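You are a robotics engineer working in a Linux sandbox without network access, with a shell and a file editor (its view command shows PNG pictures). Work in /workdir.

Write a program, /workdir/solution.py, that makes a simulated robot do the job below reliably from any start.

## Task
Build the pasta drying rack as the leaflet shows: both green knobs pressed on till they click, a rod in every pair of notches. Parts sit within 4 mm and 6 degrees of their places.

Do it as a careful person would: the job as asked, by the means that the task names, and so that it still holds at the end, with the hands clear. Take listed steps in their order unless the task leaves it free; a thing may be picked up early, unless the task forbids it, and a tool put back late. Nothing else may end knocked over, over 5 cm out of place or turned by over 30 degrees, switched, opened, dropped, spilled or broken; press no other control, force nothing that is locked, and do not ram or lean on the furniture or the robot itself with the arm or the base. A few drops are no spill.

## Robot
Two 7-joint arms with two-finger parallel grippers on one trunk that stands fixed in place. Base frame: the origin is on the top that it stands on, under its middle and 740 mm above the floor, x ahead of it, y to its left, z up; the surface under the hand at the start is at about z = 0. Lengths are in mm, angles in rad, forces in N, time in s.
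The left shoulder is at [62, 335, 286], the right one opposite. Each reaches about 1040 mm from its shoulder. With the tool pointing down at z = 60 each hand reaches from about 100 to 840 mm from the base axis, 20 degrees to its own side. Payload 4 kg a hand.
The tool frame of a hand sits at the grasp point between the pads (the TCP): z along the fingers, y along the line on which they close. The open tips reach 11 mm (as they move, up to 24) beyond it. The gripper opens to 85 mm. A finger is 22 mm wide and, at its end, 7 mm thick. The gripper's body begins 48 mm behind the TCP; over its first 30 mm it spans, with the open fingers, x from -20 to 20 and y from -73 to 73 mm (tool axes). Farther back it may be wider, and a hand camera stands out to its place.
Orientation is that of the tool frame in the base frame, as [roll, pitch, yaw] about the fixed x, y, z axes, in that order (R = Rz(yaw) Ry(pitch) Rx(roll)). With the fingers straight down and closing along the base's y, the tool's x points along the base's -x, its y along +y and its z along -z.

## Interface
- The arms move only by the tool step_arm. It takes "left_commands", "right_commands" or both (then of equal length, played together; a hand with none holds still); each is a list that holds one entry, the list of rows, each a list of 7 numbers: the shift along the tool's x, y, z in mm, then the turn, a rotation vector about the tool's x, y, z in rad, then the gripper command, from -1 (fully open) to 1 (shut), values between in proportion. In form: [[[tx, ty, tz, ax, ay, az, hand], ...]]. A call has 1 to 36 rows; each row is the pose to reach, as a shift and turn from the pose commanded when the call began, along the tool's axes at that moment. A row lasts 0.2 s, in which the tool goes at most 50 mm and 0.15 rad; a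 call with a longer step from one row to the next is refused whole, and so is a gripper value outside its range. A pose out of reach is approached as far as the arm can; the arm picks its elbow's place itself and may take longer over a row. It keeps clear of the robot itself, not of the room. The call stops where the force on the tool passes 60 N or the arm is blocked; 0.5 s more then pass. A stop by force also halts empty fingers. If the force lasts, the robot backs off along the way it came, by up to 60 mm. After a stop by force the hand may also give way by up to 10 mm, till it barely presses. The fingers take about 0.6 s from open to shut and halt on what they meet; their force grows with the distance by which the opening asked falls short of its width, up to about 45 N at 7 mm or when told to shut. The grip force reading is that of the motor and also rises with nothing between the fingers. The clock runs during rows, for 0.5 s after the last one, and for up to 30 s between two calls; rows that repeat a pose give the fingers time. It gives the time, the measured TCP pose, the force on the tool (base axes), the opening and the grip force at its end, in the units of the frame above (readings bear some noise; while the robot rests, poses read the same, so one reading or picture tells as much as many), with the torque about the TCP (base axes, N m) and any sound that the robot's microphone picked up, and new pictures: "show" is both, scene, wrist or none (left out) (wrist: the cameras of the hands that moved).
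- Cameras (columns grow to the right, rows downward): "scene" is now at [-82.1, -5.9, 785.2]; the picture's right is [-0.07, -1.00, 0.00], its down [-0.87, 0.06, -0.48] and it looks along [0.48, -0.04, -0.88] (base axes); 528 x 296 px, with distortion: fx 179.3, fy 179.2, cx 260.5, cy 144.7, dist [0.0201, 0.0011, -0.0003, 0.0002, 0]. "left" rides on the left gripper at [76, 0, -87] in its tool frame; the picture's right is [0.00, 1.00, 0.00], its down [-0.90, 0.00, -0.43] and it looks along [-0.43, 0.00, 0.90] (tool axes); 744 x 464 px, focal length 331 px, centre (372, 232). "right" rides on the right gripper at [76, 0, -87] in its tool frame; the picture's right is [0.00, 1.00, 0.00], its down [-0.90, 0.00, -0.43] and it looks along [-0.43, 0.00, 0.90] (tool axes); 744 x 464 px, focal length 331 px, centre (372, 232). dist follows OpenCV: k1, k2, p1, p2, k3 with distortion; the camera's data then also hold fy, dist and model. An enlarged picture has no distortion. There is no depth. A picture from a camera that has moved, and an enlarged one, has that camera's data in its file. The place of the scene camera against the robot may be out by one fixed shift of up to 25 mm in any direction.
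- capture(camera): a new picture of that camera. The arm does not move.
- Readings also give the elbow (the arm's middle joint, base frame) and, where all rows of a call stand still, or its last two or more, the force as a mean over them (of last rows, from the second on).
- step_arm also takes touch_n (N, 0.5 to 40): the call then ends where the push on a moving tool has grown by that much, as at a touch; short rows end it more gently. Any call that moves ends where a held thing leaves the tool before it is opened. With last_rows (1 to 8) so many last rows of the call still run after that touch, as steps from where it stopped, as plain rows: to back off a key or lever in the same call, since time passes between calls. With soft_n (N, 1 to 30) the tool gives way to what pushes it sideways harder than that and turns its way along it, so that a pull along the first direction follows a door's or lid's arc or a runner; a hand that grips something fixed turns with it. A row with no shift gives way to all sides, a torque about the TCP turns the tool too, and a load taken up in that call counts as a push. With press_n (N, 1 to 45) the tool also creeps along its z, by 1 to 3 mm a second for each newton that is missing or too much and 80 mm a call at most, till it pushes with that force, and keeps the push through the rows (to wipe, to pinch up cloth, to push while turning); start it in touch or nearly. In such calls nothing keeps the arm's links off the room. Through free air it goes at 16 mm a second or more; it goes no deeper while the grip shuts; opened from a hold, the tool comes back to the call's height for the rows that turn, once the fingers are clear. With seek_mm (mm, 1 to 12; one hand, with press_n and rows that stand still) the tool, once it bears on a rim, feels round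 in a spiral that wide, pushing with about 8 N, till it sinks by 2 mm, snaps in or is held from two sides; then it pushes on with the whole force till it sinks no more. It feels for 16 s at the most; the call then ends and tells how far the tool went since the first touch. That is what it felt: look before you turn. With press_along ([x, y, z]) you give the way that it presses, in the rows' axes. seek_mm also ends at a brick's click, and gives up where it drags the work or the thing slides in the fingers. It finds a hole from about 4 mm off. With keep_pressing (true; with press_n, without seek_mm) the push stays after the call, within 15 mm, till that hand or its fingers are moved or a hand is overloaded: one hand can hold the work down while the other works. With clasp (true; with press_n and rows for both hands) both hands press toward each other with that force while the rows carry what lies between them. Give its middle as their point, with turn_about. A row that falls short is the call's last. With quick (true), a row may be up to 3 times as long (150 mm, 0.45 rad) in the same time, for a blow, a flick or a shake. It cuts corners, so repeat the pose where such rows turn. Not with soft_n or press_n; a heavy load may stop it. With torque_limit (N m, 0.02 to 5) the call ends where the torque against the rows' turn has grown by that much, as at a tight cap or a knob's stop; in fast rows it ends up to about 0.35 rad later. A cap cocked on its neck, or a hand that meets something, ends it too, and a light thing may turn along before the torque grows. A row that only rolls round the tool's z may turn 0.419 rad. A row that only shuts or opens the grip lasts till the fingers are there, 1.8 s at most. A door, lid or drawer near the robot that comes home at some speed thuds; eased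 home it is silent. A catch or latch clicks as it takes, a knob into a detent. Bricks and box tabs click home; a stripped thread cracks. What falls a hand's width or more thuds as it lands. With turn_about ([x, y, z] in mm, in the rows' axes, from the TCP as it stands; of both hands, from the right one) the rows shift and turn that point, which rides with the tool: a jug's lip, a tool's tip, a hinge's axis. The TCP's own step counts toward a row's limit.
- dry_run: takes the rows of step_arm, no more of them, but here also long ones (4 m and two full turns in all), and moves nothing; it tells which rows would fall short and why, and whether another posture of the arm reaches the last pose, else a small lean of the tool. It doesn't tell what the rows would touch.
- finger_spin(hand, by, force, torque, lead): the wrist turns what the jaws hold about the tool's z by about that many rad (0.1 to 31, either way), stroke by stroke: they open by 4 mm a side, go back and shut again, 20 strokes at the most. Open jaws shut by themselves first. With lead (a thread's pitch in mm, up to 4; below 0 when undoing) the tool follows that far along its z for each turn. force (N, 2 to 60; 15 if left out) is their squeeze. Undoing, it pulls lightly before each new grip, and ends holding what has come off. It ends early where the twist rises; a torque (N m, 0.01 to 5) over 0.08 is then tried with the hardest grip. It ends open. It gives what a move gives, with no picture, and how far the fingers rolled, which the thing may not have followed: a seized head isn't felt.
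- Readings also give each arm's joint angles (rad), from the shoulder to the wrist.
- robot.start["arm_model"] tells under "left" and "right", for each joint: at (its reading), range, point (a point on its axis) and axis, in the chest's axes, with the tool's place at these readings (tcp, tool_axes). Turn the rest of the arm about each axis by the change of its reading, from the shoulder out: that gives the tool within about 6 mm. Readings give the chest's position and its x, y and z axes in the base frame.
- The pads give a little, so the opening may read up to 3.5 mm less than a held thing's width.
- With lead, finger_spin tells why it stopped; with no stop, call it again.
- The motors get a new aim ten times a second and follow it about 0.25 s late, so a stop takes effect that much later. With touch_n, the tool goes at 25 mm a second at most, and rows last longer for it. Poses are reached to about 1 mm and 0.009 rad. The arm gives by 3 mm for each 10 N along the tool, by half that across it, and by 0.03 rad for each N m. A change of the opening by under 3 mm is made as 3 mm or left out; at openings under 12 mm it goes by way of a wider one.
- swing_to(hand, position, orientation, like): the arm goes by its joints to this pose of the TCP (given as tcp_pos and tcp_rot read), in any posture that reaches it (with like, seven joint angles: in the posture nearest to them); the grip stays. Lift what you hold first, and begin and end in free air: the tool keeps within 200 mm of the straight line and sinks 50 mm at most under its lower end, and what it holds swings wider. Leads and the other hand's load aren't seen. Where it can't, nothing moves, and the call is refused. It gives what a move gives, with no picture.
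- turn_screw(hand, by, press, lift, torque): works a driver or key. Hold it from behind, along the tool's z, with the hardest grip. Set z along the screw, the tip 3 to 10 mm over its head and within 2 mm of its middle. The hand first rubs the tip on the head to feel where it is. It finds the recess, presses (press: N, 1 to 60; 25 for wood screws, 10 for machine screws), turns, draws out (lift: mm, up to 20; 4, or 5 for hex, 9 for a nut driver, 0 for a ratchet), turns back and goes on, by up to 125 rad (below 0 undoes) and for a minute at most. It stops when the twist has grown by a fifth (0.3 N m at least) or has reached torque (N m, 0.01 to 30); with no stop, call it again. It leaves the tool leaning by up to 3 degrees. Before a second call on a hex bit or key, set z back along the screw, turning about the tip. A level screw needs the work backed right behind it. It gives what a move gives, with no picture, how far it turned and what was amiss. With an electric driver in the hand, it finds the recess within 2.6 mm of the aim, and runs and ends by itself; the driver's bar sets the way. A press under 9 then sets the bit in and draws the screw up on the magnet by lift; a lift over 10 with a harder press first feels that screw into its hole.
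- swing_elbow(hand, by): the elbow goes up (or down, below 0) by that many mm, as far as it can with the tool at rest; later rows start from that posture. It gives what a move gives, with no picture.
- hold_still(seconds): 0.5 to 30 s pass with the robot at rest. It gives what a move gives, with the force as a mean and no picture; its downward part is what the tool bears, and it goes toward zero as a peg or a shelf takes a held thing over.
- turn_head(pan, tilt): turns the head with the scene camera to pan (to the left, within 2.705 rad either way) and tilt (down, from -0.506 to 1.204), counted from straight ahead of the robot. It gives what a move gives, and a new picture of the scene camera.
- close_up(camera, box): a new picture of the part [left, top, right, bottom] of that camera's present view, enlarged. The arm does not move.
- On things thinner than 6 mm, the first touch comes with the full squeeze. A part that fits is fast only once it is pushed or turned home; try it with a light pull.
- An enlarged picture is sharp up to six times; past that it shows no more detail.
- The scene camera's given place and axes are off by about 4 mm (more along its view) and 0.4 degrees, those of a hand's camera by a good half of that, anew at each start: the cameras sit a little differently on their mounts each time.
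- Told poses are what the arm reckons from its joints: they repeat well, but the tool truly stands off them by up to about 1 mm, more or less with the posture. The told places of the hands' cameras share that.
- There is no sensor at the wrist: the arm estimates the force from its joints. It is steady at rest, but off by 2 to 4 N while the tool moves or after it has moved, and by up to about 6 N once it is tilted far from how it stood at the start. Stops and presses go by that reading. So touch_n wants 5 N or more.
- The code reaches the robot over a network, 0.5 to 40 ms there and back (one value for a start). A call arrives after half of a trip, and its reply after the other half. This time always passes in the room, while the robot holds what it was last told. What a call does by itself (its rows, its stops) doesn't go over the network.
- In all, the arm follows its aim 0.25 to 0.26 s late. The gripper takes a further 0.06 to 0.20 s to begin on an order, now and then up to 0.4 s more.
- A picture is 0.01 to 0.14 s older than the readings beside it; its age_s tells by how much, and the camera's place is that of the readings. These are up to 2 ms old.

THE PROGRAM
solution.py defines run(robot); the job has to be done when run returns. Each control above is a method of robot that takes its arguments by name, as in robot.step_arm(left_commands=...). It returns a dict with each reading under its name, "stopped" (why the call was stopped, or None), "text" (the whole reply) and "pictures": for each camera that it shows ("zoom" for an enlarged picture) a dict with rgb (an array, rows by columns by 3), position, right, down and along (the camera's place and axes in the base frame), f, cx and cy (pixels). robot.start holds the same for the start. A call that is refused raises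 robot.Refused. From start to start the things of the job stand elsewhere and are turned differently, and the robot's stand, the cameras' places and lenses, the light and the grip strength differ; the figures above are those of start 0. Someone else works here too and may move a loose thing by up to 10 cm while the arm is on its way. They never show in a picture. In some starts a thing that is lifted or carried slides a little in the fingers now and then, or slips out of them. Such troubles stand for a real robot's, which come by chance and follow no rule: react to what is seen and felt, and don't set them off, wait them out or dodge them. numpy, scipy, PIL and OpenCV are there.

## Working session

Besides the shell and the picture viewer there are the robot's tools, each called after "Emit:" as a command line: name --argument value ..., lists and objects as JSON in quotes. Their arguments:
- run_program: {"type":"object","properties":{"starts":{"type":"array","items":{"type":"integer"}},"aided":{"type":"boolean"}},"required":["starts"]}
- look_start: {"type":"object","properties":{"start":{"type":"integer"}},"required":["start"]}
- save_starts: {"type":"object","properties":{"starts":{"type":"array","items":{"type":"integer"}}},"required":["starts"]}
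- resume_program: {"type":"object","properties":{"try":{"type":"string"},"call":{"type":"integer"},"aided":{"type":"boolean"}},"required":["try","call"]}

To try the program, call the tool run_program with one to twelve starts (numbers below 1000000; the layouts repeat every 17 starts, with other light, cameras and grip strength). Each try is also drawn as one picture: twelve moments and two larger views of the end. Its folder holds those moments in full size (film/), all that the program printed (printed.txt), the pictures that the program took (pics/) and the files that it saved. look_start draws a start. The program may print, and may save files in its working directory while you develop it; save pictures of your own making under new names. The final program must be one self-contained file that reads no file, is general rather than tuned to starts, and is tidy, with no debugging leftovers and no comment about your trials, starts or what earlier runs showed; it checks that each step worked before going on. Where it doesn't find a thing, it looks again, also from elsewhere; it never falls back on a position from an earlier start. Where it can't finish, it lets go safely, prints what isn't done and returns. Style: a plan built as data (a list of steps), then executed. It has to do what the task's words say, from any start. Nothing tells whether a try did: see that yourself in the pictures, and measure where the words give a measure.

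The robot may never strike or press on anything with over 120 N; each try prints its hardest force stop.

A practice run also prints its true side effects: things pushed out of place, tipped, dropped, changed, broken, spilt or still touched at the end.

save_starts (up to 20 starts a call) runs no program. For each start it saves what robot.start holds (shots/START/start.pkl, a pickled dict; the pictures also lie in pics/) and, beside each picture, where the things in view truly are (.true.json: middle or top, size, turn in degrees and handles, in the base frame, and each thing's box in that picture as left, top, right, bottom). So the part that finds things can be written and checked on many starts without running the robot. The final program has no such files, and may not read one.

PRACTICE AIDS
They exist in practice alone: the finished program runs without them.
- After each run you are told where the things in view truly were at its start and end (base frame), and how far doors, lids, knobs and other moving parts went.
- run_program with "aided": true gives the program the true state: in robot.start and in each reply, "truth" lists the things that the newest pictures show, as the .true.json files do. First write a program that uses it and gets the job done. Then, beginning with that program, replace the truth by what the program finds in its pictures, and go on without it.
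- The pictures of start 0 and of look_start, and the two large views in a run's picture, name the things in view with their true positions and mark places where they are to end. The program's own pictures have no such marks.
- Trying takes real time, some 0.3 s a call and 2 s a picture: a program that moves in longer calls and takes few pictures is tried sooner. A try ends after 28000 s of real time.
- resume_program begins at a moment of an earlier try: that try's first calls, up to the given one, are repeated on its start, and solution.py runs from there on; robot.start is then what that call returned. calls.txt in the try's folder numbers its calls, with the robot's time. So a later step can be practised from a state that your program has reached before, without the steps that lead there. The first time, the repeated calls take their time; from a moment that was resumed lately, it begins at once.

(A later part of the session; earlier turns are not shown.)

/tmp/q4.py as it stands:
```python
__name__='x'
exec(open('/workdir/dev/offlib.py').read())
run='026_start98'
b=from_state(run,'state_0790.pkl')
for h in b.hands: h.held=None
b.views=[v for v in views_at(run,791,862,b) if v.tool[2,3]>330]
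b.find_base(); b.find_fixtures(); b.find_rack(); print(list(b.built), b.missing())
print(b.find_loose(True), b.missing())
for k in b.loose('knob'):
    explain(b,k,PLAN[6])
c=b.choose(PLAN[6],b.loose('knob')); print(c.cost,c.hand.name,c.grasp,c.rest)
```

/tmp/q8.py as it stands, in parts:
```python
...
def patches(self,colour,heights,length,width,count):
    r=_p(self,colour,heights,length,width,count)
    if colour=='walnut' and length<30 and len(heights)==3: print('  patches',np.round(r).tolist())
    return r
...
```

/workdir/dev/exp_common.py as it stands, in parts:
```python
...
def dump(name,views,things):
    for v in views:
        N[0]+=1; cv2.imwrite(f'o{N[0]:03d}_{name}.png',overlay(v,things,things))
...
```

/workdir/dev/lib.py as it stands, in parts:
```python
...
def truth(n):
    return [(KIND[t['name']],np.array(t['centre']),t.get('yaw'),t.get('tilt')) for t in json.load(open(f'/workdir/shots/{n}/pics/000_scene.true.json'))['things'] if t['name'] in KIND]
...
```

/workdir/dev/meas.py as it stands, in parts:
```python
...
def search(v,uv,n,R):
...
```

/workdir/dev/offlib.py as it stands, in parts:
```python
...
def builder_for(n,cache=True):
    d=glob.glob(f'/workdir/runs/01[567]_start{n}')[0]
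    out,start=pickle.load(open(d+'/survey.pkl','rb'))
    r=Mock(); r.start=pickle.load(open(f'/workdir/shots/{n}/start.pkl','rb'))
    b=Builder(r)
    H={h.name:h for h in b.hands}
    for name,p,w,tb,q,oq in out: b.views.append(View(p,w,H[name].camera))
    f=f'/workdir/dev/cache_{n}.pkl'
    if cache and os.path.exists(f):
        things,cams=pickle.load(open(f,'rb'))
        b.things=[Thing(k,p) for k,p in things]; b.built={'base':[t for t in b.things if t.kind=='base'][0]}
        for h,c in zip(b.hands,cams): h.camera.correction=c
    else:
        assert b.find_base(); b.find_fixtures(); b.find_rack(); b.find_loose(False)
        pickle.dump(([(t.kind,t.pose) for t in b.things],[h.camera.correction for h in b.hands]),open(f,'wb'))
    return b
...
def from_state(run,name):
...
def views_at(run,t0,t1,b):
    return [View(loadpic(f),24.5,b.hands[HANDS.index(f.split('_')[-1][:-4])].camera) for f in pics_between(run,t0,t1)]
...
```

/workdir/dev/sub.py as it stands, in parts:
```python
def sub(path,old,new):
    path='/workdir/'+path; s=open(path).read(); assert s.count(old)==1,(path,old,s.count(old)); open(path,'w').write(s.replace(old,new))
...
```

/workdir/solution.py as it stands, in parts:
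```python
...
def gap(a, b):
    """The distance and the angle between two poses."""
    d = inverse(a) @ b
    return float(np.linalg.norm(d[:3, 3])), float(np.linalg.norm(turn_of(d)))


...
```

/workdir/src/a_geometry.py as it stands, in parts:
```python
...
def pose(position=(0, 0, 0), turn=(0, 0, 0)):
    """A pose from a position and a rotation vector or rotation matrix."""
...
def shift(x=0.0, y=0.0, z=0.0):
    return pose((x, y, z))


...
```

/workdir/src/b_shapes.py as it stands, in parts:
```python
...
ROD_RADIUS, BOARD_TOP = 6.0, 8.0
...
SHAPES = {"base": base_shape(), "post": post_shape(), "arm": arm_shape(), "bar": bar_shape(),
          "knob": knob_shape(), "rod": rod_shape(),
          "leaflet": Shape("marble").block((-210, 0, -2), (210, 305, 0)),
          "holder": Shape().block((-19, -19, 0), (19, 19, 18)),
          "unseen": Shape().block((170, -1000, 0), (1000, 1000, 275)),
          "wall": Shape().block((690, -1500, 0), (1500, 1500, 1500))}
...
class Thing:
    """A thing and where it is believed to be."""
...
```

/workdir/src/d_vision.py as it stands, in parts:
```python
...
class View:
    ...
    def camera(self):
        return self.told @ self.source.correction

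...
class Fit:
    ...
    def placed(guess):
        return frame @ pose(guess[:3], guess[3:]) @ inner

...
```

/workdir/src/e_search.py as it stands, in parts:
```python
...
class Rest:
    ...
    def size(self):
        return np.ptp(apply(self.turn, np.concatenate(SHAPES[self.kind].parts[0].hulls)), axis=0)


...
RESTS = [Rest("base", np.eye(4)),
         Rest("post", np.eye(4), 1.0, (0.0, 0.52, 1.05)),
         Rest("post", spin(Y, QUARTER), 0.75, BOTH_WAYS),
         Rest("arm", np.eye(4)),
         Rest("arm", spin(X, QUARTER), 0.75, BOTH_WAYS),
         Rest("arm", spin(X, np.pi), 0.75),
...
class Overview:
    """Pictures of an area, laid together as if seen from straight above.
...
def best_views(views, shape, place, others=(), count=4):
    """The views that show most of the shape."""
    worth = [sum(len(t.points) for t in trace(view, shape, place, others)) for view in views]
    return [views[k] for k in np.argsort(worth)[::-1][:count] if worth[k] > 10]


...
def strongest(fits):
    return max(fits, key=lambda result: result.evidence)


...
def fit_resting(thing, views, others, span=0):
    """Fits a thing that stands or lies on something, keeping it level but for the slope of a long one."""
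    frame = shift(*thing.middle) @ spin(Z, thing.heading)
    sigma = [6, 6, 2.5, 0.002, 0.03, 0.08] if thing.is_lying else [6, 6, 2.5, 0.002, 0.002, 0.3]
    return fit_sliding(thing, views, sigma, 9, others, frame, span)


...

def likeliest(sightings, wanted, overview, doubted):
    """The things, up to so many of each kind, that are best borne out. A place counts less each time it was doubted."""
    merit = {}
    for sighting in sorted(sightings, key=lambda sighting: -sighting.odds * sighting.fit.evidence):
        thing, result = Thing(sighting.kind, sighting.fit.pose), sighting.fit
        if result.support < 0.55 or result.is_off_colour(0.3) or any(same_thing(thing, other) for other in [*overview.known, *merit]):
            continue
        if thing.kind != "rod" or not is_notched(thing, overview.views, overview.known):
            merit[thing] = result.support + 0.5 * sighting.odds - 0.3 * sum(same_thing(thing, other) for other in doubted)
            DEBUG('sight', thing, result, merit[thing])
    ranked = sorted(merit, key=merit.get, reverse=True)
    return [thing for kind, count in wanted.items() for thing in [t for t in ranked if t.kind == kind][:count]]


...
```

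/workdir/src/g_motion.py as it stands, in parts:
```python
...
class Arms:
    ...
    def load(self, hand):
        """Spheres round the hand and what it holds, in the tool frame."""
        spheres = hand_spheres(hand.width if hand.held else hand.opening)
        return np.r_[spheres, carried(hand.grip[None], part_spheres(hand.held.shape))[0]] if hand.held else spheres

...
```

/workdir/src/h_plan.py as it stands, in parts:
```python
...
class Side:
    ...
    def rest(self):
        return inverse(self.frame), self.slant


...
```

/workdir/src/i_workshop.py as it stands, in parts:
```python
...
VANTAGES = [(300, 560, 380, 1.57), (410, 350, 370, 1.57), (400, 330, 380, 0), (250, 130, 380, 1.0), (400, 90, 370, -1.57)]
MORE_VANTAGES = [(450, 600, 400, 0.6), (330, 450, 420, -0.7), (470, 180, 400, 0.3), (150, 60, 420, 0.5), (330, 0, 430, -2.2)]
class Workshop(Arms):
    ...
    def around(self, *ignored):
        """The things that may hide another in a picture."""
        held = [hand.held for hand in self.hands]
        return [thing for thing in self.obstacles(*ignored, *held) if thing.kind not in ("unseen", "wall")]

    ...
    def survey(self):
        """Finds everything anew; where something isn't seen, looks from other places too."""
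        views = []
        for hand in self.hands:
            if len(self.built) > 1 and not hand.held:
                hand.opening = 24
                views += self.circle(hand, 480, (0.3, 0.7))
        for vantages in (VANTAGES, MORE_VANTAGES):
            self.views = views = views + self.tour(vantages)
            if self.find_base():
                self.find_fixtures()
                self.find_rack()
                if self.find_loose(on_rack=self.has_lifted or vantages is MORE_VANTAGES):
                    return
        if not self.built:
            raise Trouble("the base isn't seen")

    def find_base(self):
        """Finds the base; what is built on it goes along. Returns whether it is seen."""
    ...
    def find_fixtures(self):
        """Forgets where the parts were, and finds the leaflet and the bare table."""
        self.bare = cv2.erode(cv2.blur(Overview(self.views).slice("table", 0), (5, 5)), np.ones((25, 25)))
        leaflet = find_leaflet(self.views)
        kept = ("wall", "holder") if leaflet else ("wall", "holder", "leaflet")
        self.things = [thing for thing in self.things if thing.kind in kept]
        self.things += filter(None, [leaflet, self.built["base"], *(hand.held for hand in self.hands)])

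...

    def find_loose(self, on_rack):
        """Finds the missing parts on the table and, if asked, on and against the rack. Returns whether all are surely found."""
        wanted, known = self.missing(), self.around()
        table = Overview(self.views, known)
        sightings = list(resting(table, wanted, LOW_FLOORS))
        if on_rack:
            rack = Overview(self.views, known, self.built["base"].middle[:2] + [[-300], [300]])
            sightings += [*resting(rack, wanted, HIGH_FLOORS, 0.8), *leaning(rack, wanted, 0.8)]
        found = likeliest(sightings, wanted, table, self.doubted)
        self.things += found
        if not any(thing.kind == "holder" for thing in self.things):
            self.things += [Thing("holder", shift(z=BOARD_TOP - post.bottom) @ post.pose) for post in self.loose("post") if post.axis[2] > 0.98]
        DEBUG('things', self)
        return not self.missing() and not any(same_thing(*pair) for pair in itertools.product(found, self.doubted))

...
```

View /tmp/m.png

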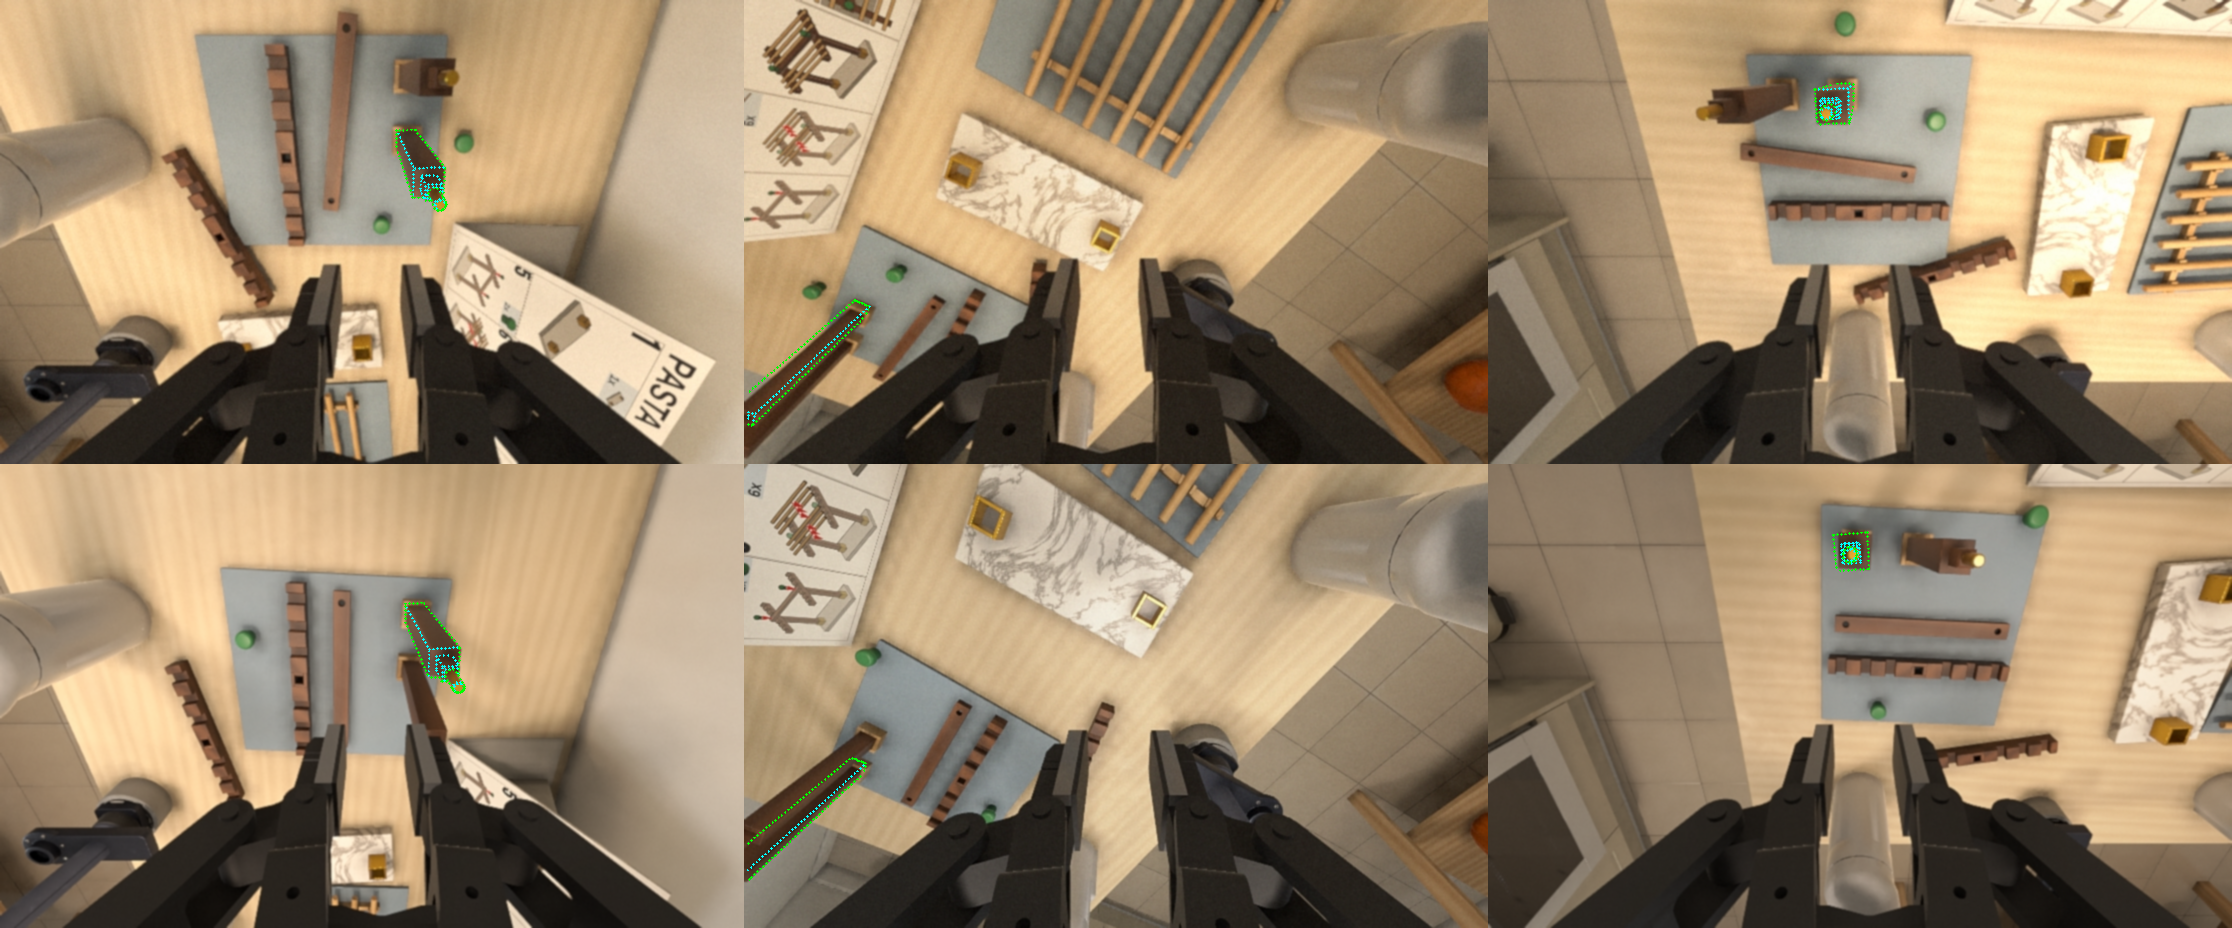

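```bash
cd /workdir && python3 - <<'E'
import glob,re,collections
N={'post':2,'arm':2,'bar':1,'knob':2,'rod':6}
lo=collections.defaultdict(list); fl=collections.defaultdict(list); hi=collections.defaultdict(list)
for f in sorted(glob.glob('/workdir/runs/02[0-9]_start*/log.txt')):
    run=f.split('/')[-2]; S=collections.defaultdict(list)
    for l in open(f):
        if ' things ' in l: break
        m=re.search(r'sight (\w+) .* sup (\S+) fill (\S+).* merit (\S+)',l)
        if m: S[m[1]].append((float(m[4]),float(m[2]),float(m[3])))
    for k,n in N.items():
        s=sorted(S[k],reverse=True)
        if len(s)<n: print(run,k,'missing'); continue
        lo[k].append((min(x[1] for x in s[:n]),run[4:])); fl[k].append((min(x[2] for x in s[:n]),run[4:]))
        if len(s)>n: hi[k].append((round(s[n-1][0]-s[n][0],2),run[4:]))
for k in N: print(k,'\n  sup',sorted(lo[k])[:8],'\n  fill',sorted(fl[k])[:8],'\n  margin',sorted(hi[k])[:8])
E
cat dev/picsat.py; grep -h "fit base \|fit leaflet" runs/02[3-6]_start*/log.txt | sed 's/.*fit \(base\|leaflet\) .*sup \(\S*\).*/\1 \2/' | sort | awk '{c[$1]++; if(c[$1]<=6) print}'
```

```text
020_start29 post missing
020_start29 arm missing
020_start29 bar missing
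020_start29 knob missing
020_start29 rod missing
020_start30 post missing
020_start30 arm missing
020_start30 bar missing
020_start30 knob missing
020_start30 rod missing
020_start31 post missing
020_start31 arm missing
020_start31 bar missing
020_start31 knob missing
020_start31 rod missing
020_start32 post missing
020_start32 arm missing
020_start32 bar missing
020_start32 knob missing
020_start32 rod missing
020_start33 post missing
020_start33 arm missing
020_start33 bar missing
020_start33 knob missing
020_start33 rod missing
020_start34 post missing
020_start34 arm missing
020_start34 bar missing
020_start34 knob missing
020_start34 rod missing
020_start35 post missing
020_start35 arm missing
020_start35 bar missing
020_start35 knob missing
020_start35 rod missing
020_start36 post missing
020_start36 arm missing
020_start36 bar missing
020_start36 knob missing
020_start36 rod missing
020_start42 post missing
020_start42 arm missing
020_start42 bar missing
020_start42 knob missing
020_start42 rod missing
020_start43 post missing
020_start43 arm missing
020_start43 bar missing
020_start43 knob missing
020_start43 rod missing
020_start44 post missing
020_start44 arm missing
020_start44 bar missing
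020_start44 knob missing
020_start44 rod missing
020_start45 post missing
020_start45 arm missing
020_start45 bar missing
020_start45 knob missing
020_start45 rod missing
021_start51 post missing
021_start51 arm missing
021_start51 bar missing
021_start51 knob missing
021_start51 rod missing
021_start52 post missing
021_start52 arm missing
021_start52 bar missing
021_start52 knob missing
021_start52 rod missing
021_start53 post missing
021_start53 arm missing
021_start53 bar missing
021_start53 knob missing
021_start53 rod missing
021_start54 post missing
021_start54 arm missing
021_start54 bar missing
021_start54 knob missing
021_start54 rod missing
021_start55 post missing
021_start55 arm missing
021_start55 bar missing
021_start55 knob missing
021_start55 rod missing
021_start56 post missing
021_start56 arm missing
021_start56 bar missing
021_start56 knob missing
021_start56 rod missing
021_start57 post missing
021_start57 arm missing
021_start57 bar missing
021_start57 knob missing
021_start57 rod missing
021_start58 post missing
021_start58 arm missing
021_start58 bar missing
021_start58 knob missing
021_start58 rod missing
post 
  sup [(0.58, 'start61'), (0.6, 'start90'), (0.61, 'start93'), (0.62, 'start85'), (0.64, 'start78'), (0.66, 'start89'), (0.66, 'start98'), (0.67, 'start68')] 
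  fill [(0.63, 'start98'), (0.64, 'start65'), (0.64, 'start78'), (0.64, 'start89'), (0.65, 'start96'), (0.66, 'start62'), (0.67, 'start78'), (0.68, 'start68')] 
  margin []
arm 
  sup [(0.68, 'start85'), (0.79, 'start93'), (0.8, 'start89'), (0.86, 'start60'), (0.86, 'start94'), (0.87, 'start68'), (0.87, 'start78'), (0.9, 'start76')] 
  fill [(0.54, 'start78'), (0.55, 'start78'), (0.61, 'start77'), (0.63, 'start93'), (0.64, 'start62'), (0.65, 'start85'), (0.66, 'start68'), (0.66, 'start94')] 
  margin [(0.62, 'start79'), (0.65, 'start63'), (0.65, 'start95')]
bar 
  sup [(0.68, 'start85'), (0.8, 'start93'), (0.83, 'start68'), (0.88, 'start92'), (0.9, 'start59'), (0.9, 'start96'), (0.91, 'start66'), (0.92, 'start71')] 
  fill [(0.75, 'start85'), (0.79, 'start65'), (0.79, 'start68'), (0.79, 'start78'), (0.81, 'start78'), (0.85, 'start77'), (0.85, 'start95'), (0.87, 'start89')] 
  margin [(0.23, 'start85'), (0.24, 'start93'), (0.33, 'start71'), (0.33, 'start84'), (0.33, 'start96'), (0.34, 'start66'), (0.34, 'start74'), (0.35, 'start86')]
knob 
  sup [(0.73, 'start60'), (0.73, 'start64'), (0.74, 'start78'), (0.74, 'start85'), (0.76, 'start70'), (0.76, 'start81'), (0.78, 'start75'), (0.78, 'start78')] 
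  fill [(0.61, 'start70'), (0.63, 'start60'), (0.65, 'start78'), (0.65, 'start78'), (0.67, 'start74'), (0.67, 'start86'), (0.67, 'start87'), (0.67, 'start94')] 
  margin []
rod 
  sup [(0.65, 'start65'), (0.65, 'start78'), (0.67, 'start84'), (0.69, 'start67'), (0.7, 'start97'), (0.71, 'start101'), (0.71, 'start60'), (0.71, 'start76')] 
  fill [(0.44, 'start62'), (0.49, 'start76'), (0.54, 'start60'), (0.54, 'start65'), (0.56, 'start100'), (0.56, 'start66'), (0.56, 'start88'), (0.56, 'start97')] 
  margin [(0.03, 'start61'), (0.18, 'start62'), (0.25, 'start99')]
import sys,glob,os,json,cv2,numpy as np
def pics_between(run,t0,t1):
    """files of the non-zoom captures between robot times"""
    d=f'/workdir/runs/{run}'; calls=[l.split() for l in open(d+'/calls.txt')]
    caps=[float(c[1]) for c in calls if c[3]=='capture']
    fs=[f for f in sorted(glob.glob(d+'/pics/*.png'),key=lambda f:int(os.path.basename(f).split('_')[0])) if f.endswith(('left.png','right.png')) and not os.path.basename(f).startswith('000')]
    assert len(fs)>=len(caps)-1,(len(fs),len(caps))
    return [f for f,t in zip(fs,caps) if t0<=t<=t1]
if __name__=='__main__':
    fs=pics_between(sys.argv[1],float(sys.argv[2]),float(sys.argv[3])); print([os.path.basename(f) for f in fs])
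    ims=[cv2.resize(cv2.imread(f),(496,309)) for f in fs][:16]; ims+=[ims[0]*0]*(-len(ims)%4)
    cv2.imwrite('/tmp/m.png',np.vstack([np.hstack(ims[i:i+4]) for i in range(0,len(ims),4)]))
[ 725.4]   fit leaflet NONE 
[ 909.6]   fit leaflet NONE 
[1193.7]   fit leaflet NONE 
[1256.8]   fit leaflet NONE 
[1260.9]   fit leaflet NONE 
[1330.9]   fit leaflet NONE 
[1373.4]   fit leaflet NONE 
[1440.9]   fit leaflet NONE 
[1575.4]   fit leaflet NONE 
base 0.74
base 0.74
base 0.74
base 0.74
base 0.75
base 0.76
leaflet 0.58
leaflet 0.60
leaflet 0.62
leaflet 0.63
leaflet 0.63
leaflet 0.63
```

```bash
cd /workdir && cat > dev/first.py <<'E'
__name__='x'
exec(open('/workdir/dev/offlib.py').read())
import re
def first_survey(run):
    t1=[float(l[1:7]) for l in open(f'/workdir/runs/{run}/log.txt') if ' things ' in l][0]
    b=from_state(run,sorted(os.path.basename(f) for f in glob.glob(f'/workdir/runs/{run}/state_*.pkl'))[0])
    b.views=views_at(run,0,t1+0.3,b)[:10]; b.tuned=[h.camera.correction for h in b.hands]; b.truth=[t for t in b.things]
    f=f'/workdir/runs/{run}/first.pkl'
    if not os.path.exists(f):
        for h in b.hands: h.camera.correction=np.eye(4)
        b.built={}; b.things=[Thing('wall',np.eye(4))]; assert b.find_base(); b.find_fixtures()
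        pickle.dump(([(t.kind,t.pose) for t in b.things],[h.camera.correction for h in b.hands]),open(f,'wb'))
    things,cams=pickle.load(open(f,'rb'))
    b.things=[Thing(k,p) for k,p in things]; b.built={'base':[t for t in b.things if t.kind=='base'][0]}
    for h,c in zip(b.hands,cams): h.camera.correction=c
    return b
E
cat > /tmp/q10.py <<'E'
exec(open('/workdir/dev/first.py').read())
runs=['022_start61','026_start90','026_start93','025_start85','025_start78','025_start89','026_start98','023_start68','022_start65','026_start99','022_start60','023_start77'][int(sys.argv[1])::2]
for run in runs:
    b=first_survey(run); ov=Overview(b.views,b.around()); rest=RESTS[1]; shape=SHAPES['post']
    tr=[t[1][:2] for t in truth(int(run.split('start')[1])%17) if t[0]=='post']
    P=ov.patches('walnut',5+rest.size[2]*np.array([.25,.5,.75]),24,24,5)
    out=[]
    for name,count,hold in (('now',4,0),('6v',6,0),('hold',4,1),('both',6,1)):
        T=[0,0];F=0
        for x,y,h in P:
            others=list(ov.known)+[Thing('holder',shift(x,y,BOARD_TOP))]*hold
            starts=[Thing('post',rest.placed(x,y,5,h+t)) for t in rest.headings]; vs=best_views(b.views,shape,starts[0].pose,others,count)
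            f=strongest(fit_resting(s,vs,others) for s in starts)
            d=np.linalg.norm(tr-f.pose[:2,3],axis=1)
            if d.min()<9: T[d.argmin()]=max(T[d.argmin()],f.support)
            else: F=max(F,f.support)
        out.append(f'{name} {T[0]:.2f} {T[1]:.2f} false {F:.2f}')
    print(run,' | '.join(out),'camerr',[np.round(np.r_[gap(h.camera.correction,c)]*[1,1000],1).tolist() for h,c in zip(b.hands,b.tuned)],flush=True)
E
export OMP_NUM_THREADS=1; python3 /tmp/q10.py 0 > /tmp/a1.out 2>&1 & python3 /tmp/q10.py 1 > /tmp/a2.out 2>&1; wait; cat /tmp/a1.out /tmp/a2.out
```

```text
022_start61 now 0.58 0.74 false 0.54 | 6v 0.58 0.74 false 0.54 | hold 0.56 0.76 false 0.00 | both 0.56 0.76 false 0.00 camerr [[2.3, 3.2], [0.7, 1.9]]
026_start93 now 0.62 0.80 false 0.41 | 6v 0.58 0.75 false 0.36 | hold 0.62 0.82 false 0.38 | both 0.66 0.78 false 0.39 camerr [[1.8, 2.6], [1.5, 5.3]]
025_start78 now 0.71 0.63 false 0.35 | 6v 0.71 0.63 false 0.35 | hold 0.77 0.64 false 0.68 | both 0.77 0.64 false 0.68 camerr [[3.2, 3.6], [2.5, 4.9]]
026_start98 now 0.71 0.64 false 0.48 | 6v 0.70 0.64 false 0.48 | hold 0.78 0.74 false 0.44 | both 0.76 0.74 false 0.44 camerr [[2.7, 4.7], [1.2, 1.6]]
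022_start65 now 0.74 0.68 false 0.39 | 6v 0.74 0.68 false 0.39 | hold 0.73 0.71 false 0.42 | both 0.73 0.71 false 0.42 camerr [[1.8, 2.0], [1.3, 2.0]]
022_start60 now 0.79 0.59 false 0.47 | 6v 0.81 0.68 false 0.47 | hold 0.84 0.69 false 0.50 | both 0.85 0.72 false 0.43 camerr [[1.1, 1.7], [2.4, 4.3]]
026_start90 now 0.60 0.81 false 0.43 | 6v 0.60 0.81 false 0.41 | hold 0.75 0.73 false 0.48 | both 0.75 0.73 false 0.45 camerr [[2.0, 4.4], [0.8, 0.3]]
025_start85 now 0.67 0.62 false 0.57 | 6v 0.53 0.58 false 0.53 | hold 0.67 0.67 false 0.62 | both 0.58 0.65 false 0.47 camerr [[3.6, 6.7], [0.4, 0.9]]
025_start89 now 0.68 0.77 false 0.46 | 6v 0.68 0.77 false 0.46 | hold 0.69 0.82 false 0.48 | both 0.69 0.82 false 0.48 camerr [[3.9, 6.5], [3.8, 6.9]]
023_start68 now 0.66 0.71 false 0.41 | 6v 0.58 0.69 false 0.41 | hold 0.68 0.70 false 0.40 | both 0.59 0.70 false 0.44 camerr [[3.6, 3.9], [1.4, 2.3]]
026_start99 now 0.72 0.73 false 0.63 | 6v 0.72 0.73 false 0.63 | hold 0.75 0.77 false 0.63 | both 0.75 0.77 false 0.63 camerr [[0.6, 0.6], [0.8, 1.7]]
023_start77 now 0.78 0.87 false 0.41 | 6v 0.77 0.88 false 0.41 | hold 0.81 0.93 false 0.43 | both 0.81 0.94 false 0.43 camerr [[1.2, 1.8], [1.3, 2.6]]
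```

```bash
cd /workdir && python3 - <<'E'
exec(open('dev/sub.py').read())
sub('src/e_search.py','''def likeliest(sightings, wanted, overview, doubted):
    """The things, up to so many of each kind, that are best borne out. A place counts less each time it was doubted."""''','''def likeliest(sightings, wanted, overview, doubted, least):
    """The things, so many of each kind at most, with the best support over the least. Each doubt of a place counts against it."""''')
sub('src/e_search.py','result.support < 0.55 or','result.support < least or')
sub('src/i_workshop.py','for vantages in (VANTAGES, MORE_VANTAGES):','for vantages, least in ((VANTAGES, 0.55), (MORE_VANTAGES, 0.46)):')
sub('src/i_workshop.py','self.find_loose(on_rack=self.has_lifted or vantages is MORE_VANTAGES)','self.find_loose(self.has_lifted or vantages is MORE_VANTAGES, least)')
sub('src/i_workshop.py','def find_loose(self, on_rack):','def find_loose(self, on_rack, least):')
sub('src/i_workshop.py','table, self.doubted)','table, self.doubted, least)')
E
sed -i 's/find_loose(False)/find_loose(False,0.55)/; s/find_loose(True)/find_loose(True,0.55)/' dev/offlib.py dev/resurvey.py /tmp/q4.py
cat > dev/lint.py <<'E'
import ast,re,collections
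s=open('/workdir/solution.py').read(); t=ast.parse(s)
names=collections.Counter(re.findall(r'[A-Za-z_]\w*',s))
for n in ast.walk(t):
    if isinstance(n,(ast.FunctionDef,ast.ClassDef)) and names[n.name]<2: print('unused def',n.name)
    if isinstance(n,ast.Name) and isinstance(n.ctx,ast.Store) and names[n.id]<2: print('unused name',n.id,n.lineno)
    if isinstance(n,ast.Attribute) and isinstance(n.ctx,ast.Store) and names[n.attr]<2: print('unused attr',n.attr,n.lineno)
    if isinstance(n,ast.alias) and names[n.asname or n.name]<2: print('unused import',n.name)
    if isinstance(n,ast.FunctionDef):
        loads={m.id for m in ast.walk(n) if isinstance(m,ast.Name) and isinstance(m.ctx,ast.Load)}
        for m in ast.walk(n):
            if isinstance(m,ast.Name) and isinstance(m.ctx,ast.Store) and m.id not in loads and m.id!='_': print('unused local',n.name,m.id)
        for a in n.args.args:
            if a.arg not in loads and a.arg!='self': print('unused arg',n.name,a.arg)
print('long',[(i+1,len(l)) for i,l in enumerate(s.splitlines()) if len(l)>135])
print([l for l in s.splitlines() if re.search(r'DEBUG|open\(|pickle|truth|\btry \d|start \d',l)])
E
python3 dev/build.py final; python3 dev/lint.py; python3 -m pyflakes solution.py 2>&1 | head -3; python3 dev/build.py dev/drops.py
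```

```text
2258 lines
long [(829, 138), (1106, 137), (1277, 136), (1369, 136), (1576, 136), (1580, 137), (1784, 144), (1931, 137)]
[]
python3.13: No module named pyflakes
2370 lines
```

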